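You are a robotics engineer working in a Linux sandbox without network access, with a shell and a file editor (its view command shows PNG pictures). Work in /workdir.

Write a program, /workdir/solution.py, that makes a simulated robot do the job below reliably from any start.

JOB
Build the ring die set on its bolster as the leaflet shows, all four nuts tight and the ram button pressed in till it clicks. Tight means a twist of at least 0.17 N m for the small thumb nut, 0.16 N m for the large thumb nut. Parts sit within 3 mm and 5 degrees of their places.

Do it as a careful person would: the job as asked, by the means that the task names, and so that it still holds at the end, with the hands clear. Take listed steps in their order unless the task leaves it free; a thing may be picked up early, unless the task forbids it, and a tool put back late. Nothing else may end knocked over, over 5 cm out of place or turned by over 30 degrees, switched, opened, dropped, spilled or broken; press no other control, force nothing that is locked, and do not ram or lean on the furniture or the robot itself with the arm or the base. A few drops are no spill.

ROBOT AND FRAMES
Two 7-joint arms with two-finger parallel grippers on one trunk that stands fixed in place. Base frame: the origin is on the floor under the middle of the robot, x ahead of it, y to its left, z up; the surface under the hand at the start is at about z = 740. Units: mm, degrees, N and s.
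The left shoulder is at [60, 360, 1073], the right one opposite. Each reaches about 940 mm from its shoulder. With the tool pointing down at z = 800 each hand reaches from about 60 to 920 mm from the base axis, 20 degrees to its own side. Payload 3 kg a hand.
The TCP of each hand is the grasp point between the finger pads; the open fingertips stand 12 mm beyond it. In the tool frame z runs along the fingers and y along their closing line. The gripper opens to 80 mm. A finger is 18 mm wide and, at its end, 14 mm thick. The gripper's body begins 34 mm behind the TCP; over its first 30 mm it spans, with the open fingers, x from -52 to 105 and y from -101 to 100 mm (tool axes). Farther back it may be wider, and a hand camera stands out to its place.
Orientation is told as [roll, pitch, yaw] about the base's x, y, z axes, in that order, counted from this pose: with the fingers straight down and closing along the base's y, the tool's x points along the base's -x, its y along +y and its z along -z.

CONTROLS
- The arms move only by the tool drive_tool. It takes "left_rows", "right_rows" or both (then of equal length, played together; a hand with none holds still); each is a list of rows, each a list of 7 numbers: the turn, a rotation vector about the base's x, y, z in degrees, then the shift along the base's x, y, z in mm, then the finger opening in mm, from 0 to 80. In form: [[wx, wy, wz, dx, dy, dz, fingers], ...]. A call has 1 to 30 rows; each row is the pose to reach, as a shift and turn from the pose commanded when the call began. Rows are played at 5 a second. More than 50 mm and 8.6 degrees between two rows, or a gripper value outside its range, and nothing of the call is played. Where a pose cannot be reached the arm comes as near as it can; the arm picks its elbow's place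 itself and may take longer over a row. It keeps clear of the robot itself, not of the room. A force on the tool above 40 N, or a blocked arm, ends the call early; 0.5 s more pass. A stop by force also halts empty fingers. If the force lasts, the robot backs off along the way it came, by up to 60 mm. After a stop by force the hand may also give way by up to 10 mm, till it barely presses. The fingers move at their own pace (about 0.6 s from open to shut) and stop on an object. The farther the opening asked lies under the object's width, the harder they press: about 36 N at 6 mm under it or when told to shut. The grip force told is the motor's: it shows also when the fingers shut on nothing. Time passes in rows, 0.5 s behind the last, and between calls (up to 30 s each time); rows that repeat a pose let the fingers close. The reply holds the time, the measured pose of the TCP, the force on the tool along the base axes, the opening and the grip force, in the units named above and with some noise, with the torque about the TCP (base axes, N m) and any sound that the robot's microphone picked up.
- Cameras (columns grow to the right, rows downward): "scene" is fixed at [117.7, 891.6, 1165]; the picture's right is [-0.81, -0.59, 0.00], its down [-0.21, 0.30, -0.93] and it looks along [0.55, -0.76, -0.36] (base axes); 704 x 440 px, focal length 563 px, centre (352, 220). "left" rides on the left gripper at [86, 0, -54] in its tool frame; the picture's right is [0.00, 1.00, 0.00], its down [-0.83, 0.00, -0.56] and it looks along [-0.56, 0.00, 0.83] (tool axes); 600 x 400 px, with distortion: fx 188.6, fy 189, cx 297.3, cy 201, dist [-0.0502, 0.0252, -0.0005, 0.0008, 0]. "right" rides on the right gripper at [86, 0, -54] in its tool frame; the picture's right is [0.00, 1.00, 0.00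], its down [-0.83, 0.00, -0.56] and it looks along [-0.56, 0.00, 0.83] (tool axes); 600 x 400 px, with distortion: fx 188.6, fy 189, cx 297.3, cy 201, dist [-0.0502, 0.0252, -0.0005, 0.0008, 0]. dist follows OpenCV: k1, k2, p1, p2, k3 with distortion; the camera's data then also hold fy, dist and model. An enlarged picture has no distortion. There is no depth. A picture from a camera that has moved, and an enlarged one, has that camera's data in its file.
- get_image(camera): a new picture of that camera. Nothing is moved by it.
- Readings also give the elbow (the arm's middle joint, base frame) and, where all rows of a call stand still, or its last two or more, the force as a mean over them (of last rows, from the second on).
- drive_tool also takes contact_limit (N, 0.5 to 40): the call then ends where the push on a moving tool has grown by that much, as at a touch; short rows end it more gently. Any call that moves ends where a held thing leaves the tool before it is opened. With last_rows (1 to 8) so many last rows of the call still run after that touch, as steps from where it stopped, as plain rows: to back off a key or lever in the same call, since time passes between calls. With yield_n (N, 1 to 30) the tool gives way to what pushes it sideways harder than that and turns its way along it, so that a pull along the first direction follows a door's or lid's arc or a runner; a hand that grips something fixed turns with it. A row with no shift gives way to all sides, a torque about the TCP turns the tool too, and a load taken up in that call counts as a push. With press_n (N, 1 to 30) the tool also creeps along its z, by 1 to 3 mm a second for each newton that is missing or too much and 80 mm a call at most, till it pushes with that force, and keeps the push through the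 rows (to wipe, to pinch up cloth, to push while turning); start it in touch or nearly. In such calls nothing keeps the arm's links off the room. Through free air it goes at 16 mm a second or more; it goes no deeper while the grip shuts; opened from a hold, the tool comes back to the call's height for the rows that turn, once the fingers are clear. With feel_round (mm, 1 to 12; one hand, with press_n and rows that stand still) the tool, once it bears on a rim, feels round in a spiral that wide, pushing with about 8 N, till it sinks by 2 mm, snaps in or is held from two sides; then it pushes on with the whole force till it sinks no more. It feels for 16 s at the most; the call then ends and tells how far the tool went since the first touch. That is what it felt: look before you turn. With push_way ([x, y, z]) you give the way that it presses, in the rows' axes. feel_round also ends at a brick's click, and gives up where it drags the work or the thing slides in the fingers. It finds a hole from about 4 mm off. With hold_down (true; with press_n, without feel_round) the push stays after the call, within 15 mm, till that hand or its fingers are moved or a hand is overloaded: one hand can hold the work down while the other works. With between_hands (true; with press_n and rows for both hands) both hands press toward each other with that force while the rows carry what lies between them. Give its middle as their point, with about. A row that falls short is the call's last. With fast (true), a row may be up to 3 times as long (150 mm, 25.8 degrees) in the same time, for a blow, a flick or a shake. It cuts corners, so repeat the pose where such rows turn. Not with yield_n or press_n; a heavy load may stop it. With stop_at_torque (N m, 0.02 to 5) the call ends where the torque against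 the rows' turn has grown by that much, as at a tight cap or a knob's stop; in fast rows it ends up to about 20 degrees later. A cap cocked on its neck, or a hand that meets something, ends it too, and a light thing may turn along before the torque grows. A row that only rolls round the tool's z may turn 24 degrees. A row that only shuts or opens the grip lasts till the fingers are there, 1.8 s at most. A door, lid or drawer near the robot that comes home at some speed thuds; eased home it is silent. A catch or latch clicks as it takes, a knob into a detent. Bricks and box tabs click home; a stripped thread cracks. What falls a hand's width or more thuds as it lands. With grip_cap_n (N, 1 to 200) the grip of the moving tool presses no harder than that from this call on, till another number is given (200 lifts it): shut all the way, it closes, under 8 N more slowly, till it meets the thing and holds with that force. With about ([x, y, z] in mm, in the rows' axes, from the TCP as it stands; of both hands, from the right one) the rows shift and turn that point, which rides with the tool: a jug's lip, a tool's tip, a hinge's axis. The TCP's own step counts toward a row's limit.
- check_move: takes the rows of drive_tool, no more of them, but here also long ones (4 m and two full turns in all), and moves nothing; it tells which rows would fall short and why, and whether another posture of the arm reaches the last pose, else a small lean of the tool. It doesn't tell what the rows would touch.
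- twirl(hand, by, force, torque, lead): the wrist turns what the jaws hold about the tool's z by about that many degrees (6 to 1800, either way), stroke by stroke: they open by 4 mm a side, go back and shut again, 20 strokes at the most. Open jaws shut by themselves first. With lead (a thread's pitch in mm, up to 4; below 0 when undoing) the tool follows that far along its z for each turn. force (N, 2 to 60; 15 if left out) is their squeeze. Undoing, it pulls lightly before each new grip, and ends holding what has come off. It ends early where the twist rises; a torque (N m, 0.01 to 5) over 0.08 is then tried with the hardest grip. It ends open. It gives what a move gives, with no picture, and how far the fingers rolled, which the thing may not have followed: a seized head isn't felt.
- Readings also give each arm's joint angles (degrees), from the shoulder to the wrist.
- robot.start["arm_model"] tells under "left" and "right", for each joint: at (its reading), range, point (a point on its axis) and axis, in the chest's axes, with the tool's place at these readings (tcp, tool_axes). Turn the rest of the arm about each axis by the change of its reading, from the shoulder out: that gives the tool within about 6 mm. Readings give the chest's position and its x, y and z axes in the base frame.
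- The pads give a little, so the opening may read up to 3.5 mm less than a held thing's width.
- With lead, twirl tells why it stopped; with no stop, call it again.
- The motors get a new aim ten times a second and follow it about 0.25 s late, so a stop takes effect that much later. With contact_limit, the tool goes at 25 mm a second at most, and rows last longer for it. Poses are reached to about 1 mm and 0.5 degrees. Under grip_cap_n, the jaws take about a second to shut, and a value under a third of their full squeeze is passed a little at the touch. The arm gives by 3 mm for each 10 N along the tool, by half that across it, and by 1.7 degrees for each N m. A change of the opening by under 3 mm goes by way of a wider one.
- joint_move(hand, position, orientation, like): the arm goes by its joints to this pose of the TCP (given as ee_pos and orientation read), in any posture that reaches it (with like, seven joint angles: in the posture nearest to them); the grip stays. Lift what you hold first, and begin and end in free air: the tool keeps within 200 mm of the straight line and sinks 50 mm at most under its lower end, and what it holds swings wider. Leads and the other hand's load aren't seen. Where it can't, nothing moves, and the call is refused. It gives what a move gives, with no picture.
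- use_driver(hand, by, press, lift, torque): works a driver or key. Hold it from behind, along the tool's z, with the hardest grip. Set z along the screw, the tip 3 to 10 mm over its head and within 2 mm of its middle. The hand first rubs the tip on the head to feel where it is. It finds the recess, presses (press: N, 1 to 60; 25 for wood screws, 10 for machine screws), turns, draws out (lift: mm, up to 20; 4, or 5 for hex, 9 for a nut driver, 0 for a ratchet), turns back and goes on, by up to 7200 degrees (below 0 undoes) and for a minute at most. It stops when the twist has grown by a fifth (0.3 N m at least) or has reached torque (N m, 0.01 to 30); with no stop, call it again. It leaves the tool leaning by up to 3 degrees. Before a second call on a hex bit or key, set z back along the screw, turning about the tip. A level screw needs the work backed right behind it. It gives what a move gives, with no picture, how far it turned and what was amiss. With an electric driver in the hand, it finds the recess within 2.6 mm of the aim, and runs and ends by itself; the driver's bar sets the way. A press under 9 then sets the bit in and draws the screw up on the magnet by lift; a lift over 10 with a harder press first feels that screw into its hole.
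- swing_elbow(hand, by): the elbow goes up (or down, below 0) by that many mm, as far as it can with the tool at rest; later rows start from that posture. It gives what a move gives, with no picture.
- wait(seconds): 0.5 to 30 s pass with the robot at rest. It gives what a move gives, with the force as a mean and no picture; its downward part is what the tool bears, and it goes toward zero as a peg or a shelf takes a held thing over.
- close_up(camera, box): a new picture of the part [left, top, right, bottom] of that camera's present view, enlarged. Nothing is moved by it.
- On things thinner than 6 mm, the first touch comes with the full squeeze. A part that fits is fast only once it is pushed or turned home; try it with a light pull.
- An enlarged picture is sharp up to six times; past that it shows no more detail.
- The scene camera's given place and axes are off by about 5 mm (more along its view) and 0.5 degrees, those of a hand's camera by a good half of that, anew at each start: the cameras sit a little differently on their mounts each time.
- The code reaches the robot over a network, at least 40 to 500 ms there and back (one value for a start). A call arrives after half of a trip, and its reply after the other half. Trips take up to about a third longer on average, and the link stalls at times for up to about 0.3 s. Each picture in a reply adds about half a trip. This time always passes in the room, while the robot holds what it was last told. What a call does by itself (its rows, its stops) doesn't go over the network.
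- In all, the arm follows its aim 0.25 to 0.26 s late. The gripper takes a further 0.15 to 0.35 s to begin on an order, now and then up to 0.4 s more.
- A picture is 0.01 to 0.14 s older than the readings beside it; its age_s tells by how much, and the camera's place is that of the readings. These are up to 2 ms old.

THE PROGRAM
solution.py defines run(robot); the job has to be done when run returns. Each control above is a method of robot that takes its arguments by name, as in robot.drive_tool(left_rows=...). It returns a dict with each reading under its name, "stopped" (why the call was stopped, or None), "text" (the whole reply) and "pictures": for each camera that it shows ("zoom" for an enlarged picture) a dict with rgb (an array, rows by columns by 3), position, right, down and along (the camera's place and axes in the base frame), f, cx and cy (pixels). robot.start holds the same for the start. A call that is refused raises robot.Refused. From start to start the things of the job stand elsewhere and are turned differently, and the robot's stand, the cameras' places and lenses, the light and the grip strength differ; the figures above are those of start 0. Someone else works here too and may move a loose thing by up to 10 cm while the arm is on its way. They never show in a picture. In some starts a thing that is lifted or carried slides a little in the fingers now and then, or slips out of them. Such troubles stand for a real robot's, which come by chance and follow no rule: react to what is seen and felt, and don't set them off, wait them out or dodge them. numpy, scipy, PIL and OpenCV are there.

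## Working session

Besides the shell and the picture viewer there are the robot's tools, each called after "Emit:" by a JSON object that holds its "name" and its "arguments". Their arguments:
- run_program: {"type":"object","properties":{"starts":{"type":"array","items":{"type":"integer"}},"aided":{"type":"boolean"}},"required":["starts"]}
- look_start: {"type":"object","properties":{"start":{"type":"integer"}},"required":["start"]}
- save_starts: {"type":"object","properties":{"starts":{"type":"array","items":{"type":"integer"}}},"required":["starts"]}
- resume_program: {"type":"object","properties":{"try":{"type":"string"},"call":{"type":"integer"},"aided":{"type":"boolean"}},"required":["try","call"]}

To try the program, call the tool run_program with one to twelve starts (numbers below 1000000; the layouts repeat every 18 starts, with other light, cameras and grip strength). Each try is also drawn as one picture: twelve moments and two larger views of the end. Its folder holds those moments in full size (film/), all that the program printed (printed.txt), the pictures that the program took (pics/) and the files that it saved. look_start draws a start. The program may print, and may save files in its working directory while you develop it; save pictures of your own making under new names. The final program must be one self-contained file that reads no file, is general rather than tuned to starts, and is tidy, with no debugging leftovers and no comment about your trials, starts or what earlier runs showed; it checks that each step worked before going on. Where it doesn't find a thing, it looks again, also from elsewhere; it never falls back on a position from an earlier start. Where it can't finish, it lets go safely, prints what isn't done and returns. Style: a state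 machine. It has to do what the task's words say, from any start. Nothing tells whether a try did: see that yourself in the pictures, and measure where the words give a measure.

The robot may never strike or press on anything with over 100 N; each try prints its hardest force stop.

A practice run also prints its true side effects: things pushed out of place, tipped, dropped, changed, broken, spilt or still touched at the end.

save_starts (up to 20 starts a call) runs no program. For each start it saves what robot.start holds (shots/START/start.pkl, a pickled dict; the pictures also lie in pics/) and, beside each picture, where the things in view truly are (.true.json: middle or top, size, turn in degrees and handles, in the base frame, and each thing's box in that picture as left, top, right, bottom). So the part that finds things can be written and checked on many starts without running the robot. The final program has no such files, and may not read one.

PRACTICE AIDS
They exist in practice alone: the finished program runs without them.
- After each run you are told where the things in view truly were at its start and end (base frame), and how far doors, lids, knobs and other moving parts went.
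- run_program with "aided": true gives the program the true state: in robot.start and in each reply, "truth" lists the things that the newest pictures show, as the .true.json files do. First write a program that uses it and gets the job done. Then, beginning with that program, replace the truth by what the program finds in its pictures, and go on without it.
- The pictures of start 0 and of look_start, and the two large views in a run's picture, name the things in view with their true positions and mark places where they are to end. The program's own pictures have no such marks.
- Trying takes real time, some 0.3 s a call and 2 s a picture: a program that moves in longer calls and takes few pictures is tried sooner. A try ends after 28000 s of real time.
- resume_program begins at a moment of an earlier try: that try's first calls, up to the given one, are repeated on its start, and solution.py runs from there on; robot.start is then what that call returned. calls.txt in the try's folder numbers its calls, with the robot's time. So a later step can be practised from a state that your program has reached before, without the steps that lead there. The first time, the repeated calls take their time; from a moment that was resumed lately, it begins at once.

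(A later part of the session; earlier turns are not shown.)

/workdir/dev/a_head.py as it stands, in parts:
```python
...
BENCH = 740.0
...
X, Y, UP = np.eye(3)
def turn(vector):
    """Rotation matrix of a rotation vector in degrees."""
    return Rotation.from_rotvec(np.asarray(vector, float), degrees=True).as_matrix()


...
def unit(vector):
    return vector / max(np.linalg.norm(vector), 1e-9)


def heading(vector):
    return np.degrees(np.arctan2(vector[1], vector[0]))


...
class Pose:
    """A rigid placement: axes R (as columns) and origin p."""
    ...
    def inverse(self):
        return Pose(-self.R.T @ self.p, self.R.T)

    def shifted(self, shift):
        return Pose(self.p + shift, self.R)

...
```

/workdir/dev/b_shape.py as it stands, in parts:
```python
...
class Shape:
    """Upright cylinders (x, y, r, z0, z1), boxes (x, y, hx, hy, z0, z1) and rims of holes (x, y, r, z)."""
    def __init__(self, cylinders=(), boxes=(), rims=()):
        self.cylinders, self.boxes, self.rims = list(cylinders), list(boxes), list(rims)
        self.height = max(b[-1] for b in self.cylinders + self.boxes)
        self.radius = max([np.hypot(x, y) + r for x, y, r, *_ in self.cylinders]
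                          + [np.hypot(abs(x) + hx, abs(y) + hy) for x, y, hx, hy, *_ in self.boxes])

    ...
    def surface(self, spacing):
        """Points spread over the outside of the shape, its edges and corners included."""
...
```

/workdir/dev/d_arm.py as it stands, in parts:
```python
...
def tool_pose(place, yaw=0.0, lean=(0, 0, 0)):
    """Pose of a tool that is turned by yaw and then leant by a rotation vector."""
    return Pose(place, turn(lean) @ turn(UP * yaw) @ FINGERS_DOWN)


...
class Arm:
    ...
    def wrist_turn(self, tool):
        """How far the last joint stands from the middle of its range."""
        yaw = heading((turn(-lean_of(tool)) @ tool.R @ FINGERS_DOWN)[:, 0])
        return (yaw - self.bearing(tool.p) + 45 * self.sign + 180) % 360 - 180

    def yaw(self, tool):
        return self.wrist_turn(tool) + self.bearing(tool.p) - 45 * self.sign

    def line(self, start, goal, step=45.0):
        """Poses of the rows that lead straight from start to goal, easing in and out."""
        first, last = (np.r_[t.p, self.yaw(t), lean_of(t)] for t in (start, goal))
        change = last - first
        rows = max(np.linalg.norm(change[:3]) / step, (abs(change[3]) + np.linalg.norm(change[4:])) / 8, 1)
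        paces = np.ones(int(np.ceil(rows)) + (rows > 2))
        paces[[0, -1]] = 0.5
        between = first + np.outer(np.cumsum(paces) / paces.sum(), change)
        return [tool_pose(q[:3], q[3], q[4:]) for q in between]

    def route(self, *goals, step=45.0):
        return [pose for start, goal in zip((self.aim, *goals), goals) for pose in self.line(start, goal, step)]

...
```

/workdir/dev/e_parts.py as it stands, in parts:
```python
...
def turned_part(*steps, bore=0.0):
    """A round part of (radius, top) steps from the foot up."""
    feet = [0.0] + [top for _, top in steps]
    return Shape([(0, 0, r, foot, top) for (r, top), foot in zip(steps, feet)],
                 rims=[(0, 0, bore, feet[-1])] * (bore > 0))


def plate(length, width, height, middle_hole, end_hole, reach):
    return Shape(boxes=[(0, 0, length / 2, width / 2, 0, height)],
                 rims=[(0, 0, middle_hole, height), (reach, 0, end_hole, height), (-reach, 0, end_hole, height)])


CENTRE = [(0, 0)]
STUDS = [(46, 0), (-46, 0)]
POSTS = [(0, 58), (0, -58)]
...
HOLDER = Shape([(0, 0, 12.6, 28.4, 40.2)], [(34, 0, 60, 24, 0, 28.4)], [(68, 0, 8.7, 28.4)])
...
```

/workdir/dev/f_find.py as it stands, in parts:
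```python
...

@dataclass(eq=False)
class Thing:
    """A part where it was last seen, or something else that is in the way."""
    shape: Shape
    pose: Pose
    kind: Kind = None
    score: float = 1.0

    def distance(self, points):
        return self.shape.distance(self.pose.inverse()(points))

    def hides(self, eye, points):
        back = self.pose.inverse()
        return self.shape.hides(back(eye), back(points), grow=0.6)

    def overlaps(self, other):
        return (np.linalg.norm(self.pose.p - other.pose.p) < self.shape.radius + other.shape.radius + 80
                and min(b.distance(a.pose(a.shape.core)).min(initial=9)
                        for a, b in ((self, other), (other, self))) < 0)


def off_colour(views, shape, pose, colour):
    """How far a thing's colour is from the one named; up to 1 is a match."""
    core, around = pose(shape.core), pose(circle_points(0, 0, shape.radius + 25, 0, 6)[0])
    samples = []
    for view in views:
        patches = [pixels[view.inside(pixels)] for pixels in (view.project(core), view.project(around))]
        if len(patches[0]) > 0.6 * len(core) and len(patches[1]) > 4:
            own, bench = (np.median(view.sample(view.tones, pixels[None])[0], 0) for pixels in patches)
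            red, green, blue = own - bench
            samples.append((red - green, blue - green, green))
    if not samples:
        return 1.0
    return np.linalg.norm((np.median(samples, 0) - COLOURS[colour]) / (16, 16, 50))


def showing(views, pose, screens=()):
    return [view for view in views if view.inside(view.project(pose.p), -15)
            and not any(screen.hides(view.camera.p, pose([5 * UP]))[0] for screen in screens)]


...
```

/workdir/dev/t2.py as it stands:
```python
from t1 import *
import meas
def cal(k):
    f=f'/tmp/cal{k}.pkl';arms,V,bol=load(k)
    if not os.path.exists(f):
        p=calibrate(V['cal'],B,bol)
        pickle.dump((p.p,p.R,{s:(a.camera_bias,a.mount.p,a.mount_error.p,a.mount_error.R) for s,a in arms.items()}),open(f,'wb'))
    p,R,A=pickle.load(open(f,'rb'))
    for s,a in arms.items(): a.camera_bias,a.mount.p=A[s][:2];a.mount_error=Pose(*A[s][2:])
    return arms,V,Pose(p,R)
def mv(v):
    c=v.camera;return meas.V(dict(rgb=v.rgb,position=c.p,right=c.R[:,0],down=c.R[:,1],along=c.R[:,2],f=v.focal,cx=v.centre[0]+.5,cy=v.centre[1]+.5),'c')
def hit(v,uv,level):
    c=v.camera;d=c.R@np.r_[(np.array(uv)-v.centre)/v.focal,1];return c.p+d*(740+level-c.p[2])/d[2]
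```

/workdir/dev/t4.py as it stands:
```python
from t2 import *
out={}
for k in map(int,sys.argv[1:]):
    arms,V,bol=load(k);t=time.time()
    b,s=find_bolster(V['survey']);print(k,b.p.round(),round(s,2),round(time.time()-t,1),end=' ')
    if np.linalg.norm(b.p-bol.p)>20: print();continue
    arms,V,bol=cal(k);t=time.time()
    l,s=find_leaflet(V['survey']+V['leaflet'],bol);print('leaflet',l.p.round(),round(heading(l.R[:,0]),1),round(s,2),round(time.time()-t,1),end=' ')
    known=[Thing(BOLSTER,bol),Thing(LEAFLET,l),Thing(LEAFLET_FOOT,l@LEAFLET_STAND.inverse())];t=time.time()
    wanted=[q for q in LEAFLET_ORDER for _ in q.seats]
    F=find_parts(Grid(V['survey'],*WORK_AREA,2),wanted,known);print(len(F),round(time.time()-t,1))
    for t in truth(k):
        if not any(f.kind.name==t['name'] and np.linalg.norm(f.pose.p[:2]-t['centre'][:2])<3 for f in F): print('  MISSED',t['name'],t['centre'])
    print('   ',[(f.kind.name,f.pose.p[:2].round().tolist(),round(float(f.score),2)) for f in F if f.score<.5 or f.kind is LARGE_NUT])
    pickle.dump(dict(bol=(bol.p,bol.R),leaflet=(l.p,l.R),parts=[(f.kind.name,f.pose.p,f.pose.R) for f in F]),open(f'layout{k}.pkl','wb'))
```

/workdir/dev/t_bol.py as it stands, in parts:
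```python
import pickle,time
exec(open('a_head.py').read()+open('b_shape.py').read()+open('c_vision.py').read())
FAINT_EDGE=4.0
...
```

Emit:
{"name": "run_program", "arguments": {"starts": [11,12,13,14,15,16,17]}}

```text
start 11: the program ran to its end; ended at 91 s after 67 calls; force stops 0; side effects: none; picture: runs/012_start11/film.png
truly, at the start (base frame, mm): core rod middle [372.0, -22.0, 779.0], turned 67.0 degrees; pressure pad middle [688.0, -263.0, 745.0], turned 172.0 degrees; lower punch middle [583.0, -53.0, 765.0], turned -35.0 degrees; clamp strap middle [752.0, 67.0, 744.0], turned -170.0 degrees; die spring middle [482.0, -347.0, 761.0], turned -178.0 degrees; guide bush middle [511.0, 155.0, 748.0], turned 107.0 degrees; stop collar middle [638.0, -152.0, 757.0], turned 62.0 degrees; die spring middle [642.0, -88.0, 761.0], turned 134.0 degrees; guide bush middle [857.0, -255.0, 748.0], turned 0.0 degrees; stop collar middle [382.0, -241.0, 757.0], turned 115.0 degrees; die plate middle [373.0, 198.0, 746.0], turned -161.0 degrees; ring die middle [735.0, -422.0, 752.0], turned 92.0 degrees; top plate middle [703.0, 255.0, 745.0], turned -25.0 degrees; upper punch middle [758.0, -192.0, 764.0], turned -67.0 degrees; ram button middle [552.0, -227.0, 771.0], turned 174.0 degrees; small thumb nut middle [781.0, -240.0, 748.0], turned -175.0 degrees
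truly, at the end (base frame, mm): core rod middle [372.0, -22.0, 779.0], turned 67.0 degrees; pressure pad middle [688.0, -263.0, 745.0], turned 172.0 degrees; lower punch middle [583.0, -53.0, 765.0], turned -35.0 degrees; clamp strap middle [752.0, 67.0, 744.0], turned -170.0 degrees; die spring middle [482.0, -347.0, 761.0], turned -178.0 degrees; guide bush middle [511.0, 155.0, 748.0], turned 107.0 degrees; stop collar middle [638.0, -152.0, 757.0], turned 62.0 degrees; die spring middle [642.0, -88.0, 761.0], turned 134.0 degrees; guide bush middle [857.0, -255.0, 748.0], turned 0.0 degrees; stop collar middle [382.0, -241.0, 757.0], turned 115.0 degrees; die plate middle [373.0, 198.0, 746.0], turned -161.0 degrees; ring die middle [735.0, -422.0, 752.0], turned 92.0 degrees; top plate middle [703.0, 255.0, 745.0], turned -25.0 degrees; upper punch middle [758.0, -192.0, 764.0], turned -67.0 degrees; ram button middle [552.0, -227.0, 771.0], turned 174.0 degrees; small thumb nut middle [781.0, -240.0, 748.0], turned -175.0 degrees
[617.  83. 740.] 0.42

start 12: the program ran to its end; ended at 99 s after 67 calls; force stops 0; side effects: none; picture: runs/012_start12/film.png
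truly, at the start (base frame, mm): core rod middle [798.0, -100.0, 779.0], turned -160.0 degrees; pressure pad middle [409.0, -35.0, 745.0], turned 101.0 degrees; lower punch middle [528.0, -139.0, 765.0], turned -77.0 degrees; clamp strap middle [731.0, 364.0, 744.0], turned 34.0 degrees; die spring middle [748.0, 42.0, 761.0], turned -118.0 degrees; guide bush middle [576.0, -206.0, 748.0], turned -162.0 degrees; stop collar middle [804.0, -193.0, 757.0], turned 74.0 degrees; die spring middle [468.0, -20.0, 761.0], turned -26.0 degrees; guide bush middle [693.0, -138.0, 748.0], turned -88.0 degrees; stop collar middle [370.0, -125.0, 757.0], turned -82.0 degrees; die plate middle [658.0, 520.0, 746.0], turned 42.0 degrees; ring die middle [447.0, 221.0, 752.0], turned -130.0 degrees; top plate middle [499.0, 368.0, 745.0], turned 99.0 degrees; upper punch middle [545.0, -2.0, 764.0], turned 96.0 degrees; ram button middle [658.0, -200.0, 771.0], turned 177.0 degrees; small thumb nut middle [622.0, 14.0, 748.0], turned 36.0 degrees
truly, at the end (base frame, mm): core rod middle [798.0, -100.0, 779.0], turned -160.0 degrees; pressure pad middle [409.0, -35.0, 745.0], turned 101.0 degrees; lower punch middle [528.0, -139.0, 765.0], turned -77.0 degrees; clamp strap middle [731.0, 364.0, 744.0], turned 34.0 degrees; die spring middle [748.0, 42.0, 761.0], turned -118.0 degrees; guide bush middle [576.0, -206.0, 748.0], turned -162.0 degrees; stop collar middle [804.0, -193.0, 757.0], turned 74.0 degrees; die spring middle [468.0, -20.0, 761.0], turned -26.0 degrees; guide bush middle [693.0, -138.0, 748.0], turned -88.0 degrees; stop collar middle [370.0, -125.0, 757.0], turned -82.0 degrees; die plate middle [658.0, 520.0, 746.0], turned 42.0 degrees; ring die middle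 [447.0, 221.0, 752.0], turned -130.0 degrees; top plate middle [499.0, 368.0, 745.0], turned 99.0 degrees; upper punch middle [545.0, -2.0, 764.0], turned 96.0 degrees; ram button middle [658.0, -200.0, 771.0], turned 177.0 degrees; small thumb nut middle [622.0, 14.0, 748.0], turned 36.0 degrees
[618. 182. 740.] 0.76

start 13: the program ran to its end; ended at 98 s after 67 calls; force stops 0; side effects: none; picture: runs/012_start13/film.png
truly, at the start (base frame, mm): core rod middle [916.0, -219.0, 779.0], turned -19.0 degrees; pressure pad middle [489.0, 100.0, 745.0], turned -164.0 degrees; lower punch middle [707.0, -24.0, 765.0], turned -64.0 degrees; clamp strap middle [507.0, 209.0, 744.0], turned -170.0 degrees; die spring middle [861.0, -158.0, 761.0], turned 74.0 degrees; guide bush middle [610.0, 219.0, 748.0], turned -42.0 degrees; stop collar middle [841.0, 28.0, 757.0], turned 157.0 degrees; die spring middle [767.0, 9.0, 761.0], turned -130.0 degrees; guide bush middle [572.0, -251.0, 748.0], turned 15.0 degrees; stop collar middle [638.0, 0.0, 757.0], turned 49.0 degrees; die plate middle [781.0, 415.0, 746.0], turned 16.0 degrees; ring die middle [481.0, -192.0, 752.0], turned 128.0 degrees; top plate middle [567.0, 523.0, 745.0], turned 99.0 degrees; upper punch middle [696.0, -209.0, 764.0], turned 173.0 degrees; ram button middle [794.0, -278.0, 771.0], turned -179.0 degrees; small thumb nut middle [553.0, -52.0, 748.0], turned 2.0 degrees
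truly, at the end (base frame, mm): core rod middle [916.0, -219.0, 779.0], turned -19.0 degrees; pressure pad middle [489.0, 100.0, 745.0], turned -164.0 degrees; lower punch middle [707.0, -24.0, 765.0], turned -64.0 degrees; clamp strap middle [507.0, 209.0, 744.0], turned -170.0 degrees; die spring middle [861.0, -158.0, 761.0], turned 74.0 degrees; guide bush middle [610.0, 219.0, 748.0], turned -42.0 degrees; stop collar middle [841.0, 28.0, 757.0], turned 157.0 degrees; die spring middle [767.0, 9.0, 761.0], turned -130.0 degrees; guide bush middle [572.0, -251.0, 748.0], turned 15.0 degrees; stop collar middle [638.0, 0.0, 757.0], turned 49.0 degrees; die plate middle [781.0, 415.0, 746.0], turned 16.0 degrees; ring die middle [481.0, -192.0, 752.0], turned 128.0 degrees; top plate middle [567.0, 523.0, 745.0], turned 99.0 degrees; upper punch middle [696.0, -209.0, 764.0], turned 173.0 degrees; ram button middle [794.0, -278.0, 771.0], turned -179.0 degrees; small thumb nut middle [553.0, -52.0, 748.0], turned 2.0 degrees
[718. 136. 740.] 0.51

start 14: the program ran to its end; ended at 95 s after 67 calls; force stops 0; side effects: none; picture: runs/012_start14/film.png
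truly, at the start (base frame, mm): core rod middle [870.0, -224.0, 779.0], turned 143.0 degrees; pressure pad middle [553.0, -306.0, 745.0], turned 82.0 degrees; lower punch middle [532.0, 210.0, 765.0], turned -70.0 degrees; clamp strap middle [472.0, 202.0, 744.0], turned -8.0 degrees; die spring middle [520.0, 33.0, 761.0], turned 69.0 degrees; guide bush middle [805.0, 138.0, 748.0], turned -71.0 degrees; stop collar middle [461.0, 60.0, 757.0], turned 132.0 degrees; die spring middle [633.0, -12.0, 761.0], turned 53.0 degrees; guide bush middle [673.0, -99.0, 748.0], turned 66.0 degrees; stop collar middle [657.0, -341.0, 757.0], turned 10.0 degrees; die plate middle [812.0, 550.0, 746.0], turned -3.0 degrees; ring die middle [694.0, -33.0, 752.0], turned 169.0 degrees; top plate middle [627.0, 506.0, 745.0], turned 81.0 degrees; upper punch middle [568.0, -85.0, 764.0], turned 156.0 degrees; ram button middle [766.0, -126.0, 771.0], turned 163.0 degrees; small thumb nut middle [566.0, -17.0, 748.0], turned 171.0 degrees
truly, at the end (base frame, mm): core rod middle [870.0, -224.0, 779.0], turned 143.0 degrees; pressure pad middle [553.0, -306.0, 745.0], turned 82.0 degrees; lower punch middle [532.0, 210.0, 765.0], turned -70.0 degrees; clamp strap middle [472.0, 202.0, 744.0], turned -8.0 degrees; die spring middle [520.0, 33.0, 761.0], turned 69.0 degrees; guide bush middle [805.0, 138.0, 748.0], turned -71.0 degrees; stop collar middle [461.0, 60.0, 757.0], turned 132.0 degrees; die spring middle [633.0, -12.0, 761.0], turned 53.0 degrees; guide bush middle [673.0, -99.0, 748.0], turned 66.0 degrees; stop collar middle [657.0, -341.0, 757.0], turned 10.0 degrees; die plate middle [812.0, 550.0, 746.0], turned -3.0 degrees; ring die middle [694.0, -33.0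, 752.0], turned 169.0 degrees; top plate middle [627.0, 506.0, 745.0], turned 81.0 degrees; upper punch middle [568.0, -85.0, 764.0], turned 156.0 degrees; ram button middle [766.0, -126.0, 771.0], turned 163.0 degrees; small thumb nut middle [566.0, -17.0, 748.0], turned 171.0 degrees
[667. 133. 740.] 0.73

start 15: the program ran to its end; ended at 92 s after 67 calls; force stops 0; side effects: none; picture: runs/012_start15/film.png
truly, at the start (base frame, mm): core rod middle [467.0, -328.0, 779.0], turned 93.0 degrees; pressure pad middle [497.0, 130.0, 745.0], turned -94.0 degrees; lower punch middle [690.0, -209.0, 765.0], turned -36.0 degrees; clamp strap middle [434.0, 68.0, 744.0], turned 102.0 degrees; die spring middle [783.0, -227.0, 761.0], turned -89.0 degrees; guide bush middle [873.0, -273.0, 748.0], turned 175.0 degrees; stop collar middle [414.0, 4.0, 757.0], turned 103.0 degrees; die spring middle [742.0, -39.0, 761.0], turned -17.0 degrees; guide bush middle [668.0, -277.0, 748.0], turned 0.0 degrees; stop collar middle [740.0, 123.0, 757.0], turned -23.0 degrees; die plate middle [543.0, 234.0, 746.0], turned -162.0 degrees; ring die middle [842.0, -175.0, 752.0], turned 23.0 degrees; top plate middle [550.0, 439.0, 745.0], turned 151.0 degrees; upper punch middle [756.0, -417.0, 764.0], turned 116.0 degrees; ram button middle [618.0, -368.0, 771.0], turned -168.0 degrees; small thumb nut middle [765.0, 26.0, 748.0], turned -53.0 degrees
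truly, at the end (base frame, mm): core rod middle [467.0, -328.0, 779.0], turned 93.0 degrees; pressure pad middle [497.0, 130.0, 745.0], turned -94.0 degrees; lower punch middle [690.0, -209.0, 765.0], turned -36.0 degrees; clamp strap middle [434.0, 68.0, 744.0], turned 102.0 degrees; die spring middle [783.0, -227.0, 761.0], turned -89.0 degrees; guide bush middle [873.0, -273.0, 748.0], turned 175.0 degrees; stop collar middle [414.0, 4.0, 757.0], turned 103.0 degrees; die spring middle [742.0, -39.0, 761.0], turned -17.0 degrees; guide bush middle [668.0, -277.0, 748.0], turned 0.0 degrees; stop collar middle [740.0, 123.0, 757.0], turned -23.0 degrees; die plate middle [543.0, 234.0, 746.0], turned -162.0 degrees; ring die middle [842.0, -175.0, 752.0], turned 23.0 degrees; top plate middle [550.0, 439.0, 745.0], turned 151.0 degrees; upper punch middle [756.0, -417.0, 764.0], turned 116.0 degrees; ram button middle [618.0, -368.0, 771.0], turned -168.0 degrees; small thumb nut middle [765.0, 26.0, 748.0], turned -53.0 degrees
[617.  32. 740.] 0.57

start 16: the program ran to its end; ended at 105 s after 67 calls; force stops 0; side effects: none; picture: runs/012_start16/film.png
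truly, at the start (base frame, mm): core rod middle [564.0, 10.0, 779.0], turned -10.0 degrees; pressure pad middle [638.0, -115.0, 745.0], turned 106.0 degrees; lower punch middle [580.0, -117.0, 765.0], turned 11.0 degrees; clamp strap middle [800.0, 469.0, 744.0], turned -130.0 degrees; die spring middle [767.0, -71.0, 761.0], turned -176.0 degrees; guide bush middle [718.0, -70.0, 748.0], turned 107.0 degrees; stop collar middle [633.0, -223.0, 757.0], turned -177.0 degrees; die spring middle [826.0, -193.0, 761.0], turned -73.0 degrees; guide bush middle [524.0, -342.0, 748.0], turned -62.0 degrees; stop collar middle [839.0, -367.0, 757.0], turned 99.0 degrees; die plate middle [722.0, 279.0, 746.0], turned 118.0 degrees; ring die middle [766.0, -414.0, 752.0], turned 56.0 degrees; top plate middle [516.0, 335.0, 745.0], turned 175.0 degrees; upper punch middle [479.0, -17.0, 764.0], turned 153.0 degrees; ram button middle [662.0, -318.0, 771.0], turned -180.0 degrees; small thumb nut middle [662.0, -56.0, 748.0], turned 56.0 degrees
truly, at the end (base frame, mm): core rod middle [564.0, 10.0, 779.0], turned -10.0 degrees; pressure pad middle [638.0, -115.0, 745.0], turned 106.0 degrees; lower punch middle [580.0, -117.0, 765.0], turned 11.0 degrees; clamp strap middle [800.0, 469.0, 744.0], turned -130.0 degrees; die spring middle [767.0, -71.0, 761.0], turned -176.0 degrees; guide bush middle [718.0, -70.0, 748.0], turned 107.0 degrees; stop collar middle [633.0, -223.0, 757.0], turned -177.0 degrees; die spring middle [826.0, -193.0, 761.0], turned -73.0 degrees; guide bush middle [524.0, -342.0, 748.0], turned -62.0 degrees; stop collar middle [839.0, -367.0, 757.0], turned 99.0 degrees; die plate middle [722.0, 279.0, 746.0], turned 118.0 degrees; ring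 die middle [766.0, -414.0, 752.0], turned 56.0 degrees; top plate middle [516.0, 335.0, 745.0], turned 175.0 degrees; upper punch middle [479.0, -17.0, 764.0], turned 153.0 degrees; ram button middle [662.0, -318.0, 771.0], turned -180.0 degrees; small thumb nut middle [662.0, -56.0, 748.0], turned 56.0 degrees
[661.  84. 740.] 0.59

start 17: the program ran to its end; ended at 100 s after 67 calls; force stops 0; side effects: none; picture: runs/012_start17/film.png
truly, at the start (base frame, mm): core rod middle [959.0, -308.0, 779.0], turned 144.0 degrees; pressure pad middle [801.0, 81.0, 745.0], turned -94.0 degrees; lower punch middle [801.0, -24.0, 765.0], turned 126.0 degrees; clamp strap middle [828.0, 402.0, 744.0], turned -71.0 degrees; die spring middle [440.0, -398.0, 761.0], turned 143.0 degrees; guide bush middle [674.0, -103.0, 748.0], turned 173.0 degrees; stop collar middle [416.0, -66.0, 757.0], turned -69.0 degrees; die spring middle [477.0, -190.0, 761.0], turned -34.0 degrees; guide bush middle [488.0, -50.0, 748.0], turned 60.0 degrees; stop collar middle [722.0, -395.0, 757.0], turned -7.0 degrees; die plate middle [439.0, 123.0, 746.0], turned 67.0 degrees; ring die middle [746.0, -460.0, 752.0], turned -118.0 degrees; top plate middle [590.0, 338.0, 745.0], turned -163.0 degrees; upper punch middle [747.0, -176.0, 764.0], turned 64.0 degrees; ram button middle [732.0, -260.0, 771.0], turned 175.0 degrees; small thumb nut middle [733.0, -339.0, 748.0], turned -59.0 degrees
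truly, at the end (base frame, mm): core rod middle [959.0, -308.0, 779.0], turned 144.0 degrees; pressure pad middle [801.0, 81.0, 745.0], turned -94.0 degrees; lower punch middle [801.0, -24.0, 765.0], turned 126.0 degrees; clamp strap middle [828.0, 402.0, 744.0], turned -71.0 degrees; die spring middle [440.0, -398.0, 761.0], turned 143.0 degrees; guide bush middle [674.0, -103.0, 748.0], turned 173.0 degrees; stop collar middle [416.0, -66.0, 757.0], turned -69.0 degrees; die spring middle [477.0, -190.0, 761.0], turned -34.0 degrees; guide bush middle [488.0, -50.0, 748.0], turned 60.0 degrees; stop collar middle [722.0, -395.0, 757.0], turned -7.0 degrees; die plate middle [439.0, 123.0, 746.0], turned 67.0 degrees; ring die middle [746.0, -460.0, 752.0], turned -118.0 degrees; top plate middle [590.0, 338.0, 745.0], turned -163.0 degrees; upper punch middle [747.0, -176.0, 764.0], turned 64.0 degrees; ram button middle [732.0, -260.0, 771.0], turned 175.0 degrees; small thumb nut middle [733.0, -339.0, 748.0], turned -59.0 degrees
[667.  33. 740.] 0.68
```

```bash
cd /workdir/dev; export OMP_NUM_THREADS=1 OPENBLAS_NUM_THREADS=1
sed -i 's/F=find_parts(Grid(V\[.survey.\],\*WORK_AREA,2)/F=find_parts(Grid(V["survey"],*WORK_AREA,1.6)/' t4.py
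(python3 t4.py 0 1 2 3 4 5 6 7 8 > /tmp/a.txt 2>&1 &) ; (python3 t4.py 9 10 11 12 13 14 15 16 17 > /tmp/b.txt 2>&1 &); sleep 3
python3 - <<'E'
s=open('e_parts.py').read()
a=s.index('@dataclass(eq=False)')
s=s[:a]+'''@dataclass(eq=False)
class Kind:
    """A kind of part, with the way it is held and where it goes."""
    name: str
    shape: Shape
    colour: str
    seats: list         # places on the bolster
    level: float        # of its foot when it sits there
    entry: float        # level of the top of what it goes onto
    width: float        # between the fingers
    grip_height: float  # of the grasp point over its foot
    grip_shift: float = 0.0     # of the grasp point toward the camera's side
    yaw: float = 0.0
    pitch: float = 0.0

    @property
    def at_rest(self):
        """What is seen of it before it is picked up."""
        return HOLDER if self is BUTTON else self.shape


ROD = Kind("core rod", turned_part((11, 6.5), (5, 79)), "steel", CENTRE, 14, 20, 10, 72)
PAD = Kind("pressure pad", turned_part((17, 10), bore=6.8), "green", CENTRE, 20, 93, 34, 14)
LOWER_PUNCH = Kind("lower punch", turned_part((15, 8), (8, 50), bore=5.5), "steel", CENTRE, 30, 93, 16, 45)
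STRAP = Kind("clamp strap", plate(120, 34, 8, 9, 4.2, 46), "black", CENTRE, 38, 93, 34, 13.5, -41)
SMALL_NUT = Kind("small thumb nut", turned_part((7.4, 5), (12.4, 15), bore=3.35), "white",
                 STUDS, 46, 61, 24.8, 17, pitch=1.0)
SPRING = Kind("die spring", turned_part((14, 42), bore=9.7), "red", POSTS, 20, 141.5, 28, 42)
BUSH = Kind("guide bush", turned_part((15, 5), (11.5, 17), bore=8.6), "brass", POSTS, 62, 141.5, 23, 19.5)
DIE_PLATE = Kind("die plate", plate(152, 54, 12, 17.7, 12.2, 58), "steel", CENTRE, 67, 141.5, 54, 14, 6, 90)
RING_DIE = Kind("ring die", turned_part((16.5, 11.5), (21, 23.5), bore=9.7), "black", CENTRE, 67.5, 93, 42, 25.5)
COLLAR = Kind("stop collar", turned_part((15, 35), bore=9.6), "black", POSTS, 79, 141.5, 30, 34)
TOP_PLATE = Kind("top plate", plate(152, 44, 10, 8.7, 8.7, 58), "blue", CENTRE, 114, 141.5, 44, 14, 0, 90)
LARGE_NUT = Kind("large thumb nut", turned_part((9, 4.5), (15, 14.8), bore=4.4), "brass",
                 POSTS, 124, 141.5, 30, 17, pitch=1.25)
UPPER_PUNCH = Kind("upper punch", turned_part((8, 37), (14, 49), bore=6.4), "steel", CENTRE, 87, 124, 28, 51)
BUTTON = Kind("ram button", turned_part((6, 8.4), (12.6, 20.2)), "black", CENTRE, 127.6, 136, 25.2, 22.5)
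BUTTON_IN_HOLDER = 20 * UP
LEAFLET_ORDER = [ROD, PAD, LOWER_PUNCH, STRAP, SMALL_NUT, SPRING, BUSH, DIE_PLATE, RING_DIE, COLLAR,
                 TOP_PLATE, LARGE_NUT, UPPER_PUNCH, BUTTON]

'''
open('e_parts.py','w').write(s)
s=open('d_arm.py').read()
s=s.replace('''    def line(self, start''','''    def wrist(self, tool):
        flange = tool.p - 207 * tool.axis
        outward = flange - self.shoulder
        return flange - 88 * unit(outward - (outward @ tool.axis) * tool.axis)

    def stretch(self, tool):
        return np.linalg.norm(self.wrist(tool) - self.shoulder)

    def reaches(self, tool):
        return 250 < self.stretch(tool) < 718 and abs(self.wrist_turn(tool)) < 142

    def line(self, start''')
open('d_arm.py','w').write(s)
s=open('f_find.py').read()
s=s.replace('''    def hides(self, eye, points):
        back''','''    def bounds(self):
        corners = self.pose(list(itertools.product(*self.shape.bounds.T)))
        return corners.min(0), corners.max(0)

    def hides(self, eye, points):
        back''')
open('f_find.py','w').write(s)
s=open('b_shape.py').read()
a=s.index("        self.height = max");b=s.index("        self.radius = max")
s=s[:a]+'''        blocks = np.array([(x, y, r, r, z0, z1) for x, y, r, z0, z1 in self.cylinders] + self.boxes, float)
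        self.bounds = np.array([np.c_[blocks[:, :2] - blocks[:, 2:4], blocks[:, 4]].min(0),
                                np.c_[blocks[:, :2] + blocks[:, 2:4], blocks[:, 5]].max(0)])
        self.height = self.bounds[1, 2]
'''+s[b:]
open('b_shape.py','w').write(s)
E
cat > g_plan.py <<'E'
# ---------------------------------------------------------------- room for the hand

PALM = 34.0
FINGERTIP = 12.0
HAND = Shape([(0, 0, 46, -125, -100), (0, 0, 90, -280, -125)],
             [(0, 0, 22, 101, -46, -PALM), (0, 0, 27, 101, -100, -46), (0, 0, 32, 45, -103, -62),
              (-41, 0, 11, 18, -79, -43), (42, 0, 13, 6, -100, -77), (67, 0, 13, 6, -90, -64),
              (93, 0, 17, 14, -81, -47)])
# The middle of the palm is left out: it comes close to the pin that a part is threaded on.
HAND_POINTS = np.array([p for p in HAND.surface(5) if np.linalg.norm(p - (0, 0, -PALM)) > 21])
FINGER_POINTS = Shape(boxes=[(0, 7, 9.5, 7, -PALM, FINGERTIP)]).surface(3.5)
FINGER_POINTS[:, 1] *= np.interp(FINGER_POINTS[:, 2], (-22, FINGERTIP), (26.4 / 14, 1))
WRIST_POINTS = Shape([(0, 0, 60, -60, 60)]).surface(15)
AMPLE = 25.0


def finger_shape(opening):
    return Shape(boxes=[(0, side * (opening / 2 + thick / 2), 10.5, thick / 2, z0, z1) for side in (1, -1)
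                        for thick, z0, z1 in ((19, -2, FINGERTIP + 0.5), (26, -PALM, -2))])


def clearance(points, things):
    """Least distance from the points to the things; anything over AMPLE counts as AMPLE."""
    least, low, high = AMPLE, points.min(0) - AMPLE, points.max(0) + AMPLE
    for thing in things:
        first, last = thing.bounds()
        if (first < high).all() and (last > low).all():
            near = points[((points > first - AMPLE) & (points < last + AMPLE)).all(1)]
            least = thing.distance(near).min(initial=least)
    return least


def room(arm, tool, opening, things):
    """Clearance of the fingers and of the rest of the hand."""
    finger = FINGER_POINTS + Y * opening / 2
    wrist = arm.wrist(tool)
    forearm = [WRIST_POINTS + wrist + reach * unit(arm.shoulder - wrist) for reach in (0, 120, 240)]
    body = np.vstack([tool(HAND_POINTS), *forearm])
    return (clearance(tool(np.vstack([finger, finger * (1, -1, 1)])), things),
            min(clearance(body, things), body[:, 2].min() - BENCH))


def roomiest(choices, opening, things):
    """Of (cost, arm, tool, ...) choices, the best by cost and clearance together; None if none is clear."""
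    best, best_cost = None, np.inf
    for choice in sorted(choices, key=lambda c: c[0]):
        cost, arm, tool = choice[:3]
        if cost >= best_cost:
            break
        fingers, body = room(arm, tool, opening, things)
        cost += 0.1 * max(0, 12 - fingers) ** 2 + 0.1 * max(0, 18 - body) ** 2
        if fingers > 1 and body > 2 and cost < best_cost:
            best, best_cost = (cost, *choice[1:]), cost
    return best


def strain(arm, tool):
    """A cost for turning the wrist far and for nearing the end of the arm's reach."""
    return (0.01 * abs(arm.yaw(tool) - arm.yaw(arm.aim)) + 0.1 * max(0, abs(arm.wrist_turn(tool)) - 120)
            + 0.5 * max(0, arm.stretch(tool) - 700))


def grasp_pose(kind, foot, yaw, lean=0.0):
    """Tool pose on a standing part.  The lean is about the fingers' closing line, which stays level."""
    axes = turn(UP * yaw)
    tip = FINGERTIP * np.cos(np.radians(lean)) + 9 * abs(np.sin(np.radians(lean)))
    place = foot + UP * (kind.grip_height + tip - FINGERTIP) - axes @ X * kind.grip_shift
    return tool_pose(place, yaw, axes @ Y * -lean)


def grasps(arm, kind, pose, leans=(0,)):
    """The (cost, arm, tool) ways in which an arm can reach a standing part."""
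    yaws = heading(pose.R[:, 0]) + np.array([0, 180]) if kind.shape.boxes else np.arange(0, 360, 7.5)
    tools = ((lean, grasp_pose(kind, pose.p, yaw, lean)) for yaw in yaws for lean in leans)
    return [(0.3 * abs(lean) + strain(arm, tool), arm, tool) for lean, tool in tools
            if arm.reaches(tool) and arm.reaches(tool.shifted(60 * UP))]


def settings(arm, kind, hold, place, rise=30.0):
    """The (cost, arm, tool) ways in which an arm can bring a part, held as given, to a pose."""
    yaws = (0, 180) if kind.shape.boxes else np.arange(0, 360, 5)
    tools = (place @ Pose(R=turn(UP * yaw)) @ hold.inverse() for yaw in yaws)
    return [(strain(arm, tool), arm, tool) for tool in tools
            if arm.reaches(tool) and arm.reaches(tool.shifted(rise * UP))]


def plan_route(arm, goal, opening, things, load=None):
    """Via points of a clear way to the goal, or None.  Load: points of what is held, in the tool's frame."""
    def clear_by(tool):
        own = min(room(arm, tool, opening, things))
        return own if load is None else min(own, clearance(tool(load), things))

    def via(tool, level, pull):
        outward = (tool.p - arm.shoulder) * (1, 1, 0)
        return tool.shifted(UP * max(0.0, level - tool.level) - pull * unit(outward))

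    start = arm.aim
    ends = [(tool.p, clear_by(tool) - 1.5) for tool in (start, goal)]
    for level, pull in sorted(itertools.product(range(0, 361, 40), (0, 80, 160)), key=sum):
        vias = [via(start, level, 0), via(goal, level, 0)]
        if pull:
            vias[1:1] = [via(tool, level, pull * (arm.stretch(tool) > 560)) for tool in (start, goal)]
        goals = [start]
        for tool in vias + [goal]:
            if np.linalg.norm(tool.p - goals[-1].p) > 1 or tool is goal:
                goals.append(tool)
        poses = arm.route(*goals[1:], step=15)
        if all(250 < arm.stretch(tool) < 719 for tool in poses) and all(
                clear_by(tool) >= min([18] + [have + max(0, np.linalg.norm((tool.p - end)[:2]) - 5) / 3
                                             for end, have in ends]) for tool in poses):
            return goals[1:]
    return None

E
sleep 400; cat /tmp/a.txt /tmp/b.txt
```

```text
(no output)
```

```bash
sleep 20; cat /tmp/a.txt /tmp/b.txt; ps aux | grep t4.py | head -3; ls /workdir/dev/layout*
```

```text
agent     2677  0.0  0.0   4320  2620 ?        S    19:42   0:00 grep t4.py
/workdir/dev/layout0.pkl
/workdir/dev/layout1.pkl
/workdir/dev/layout10.pkl
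/workdir/dev/layout11.pkl
/workdir/dev/layout12.pkl
/workdir/dev/layout13.pkl
/workdir/dev/layout14.pkl
/workdir/dev/layout15.pkl
/workdir/dev/layout2.pkl
/workdir/dev/layout3.pkl
/workdir/dev/layout4.pkl
/workdir/dev/layout5.pkl
/workdir/dev/layout6.pkl
/workdir/dev/layout7.pkl
/workdir/dev/layout8.pkl
/workdir/dev/layout9.pkl
```

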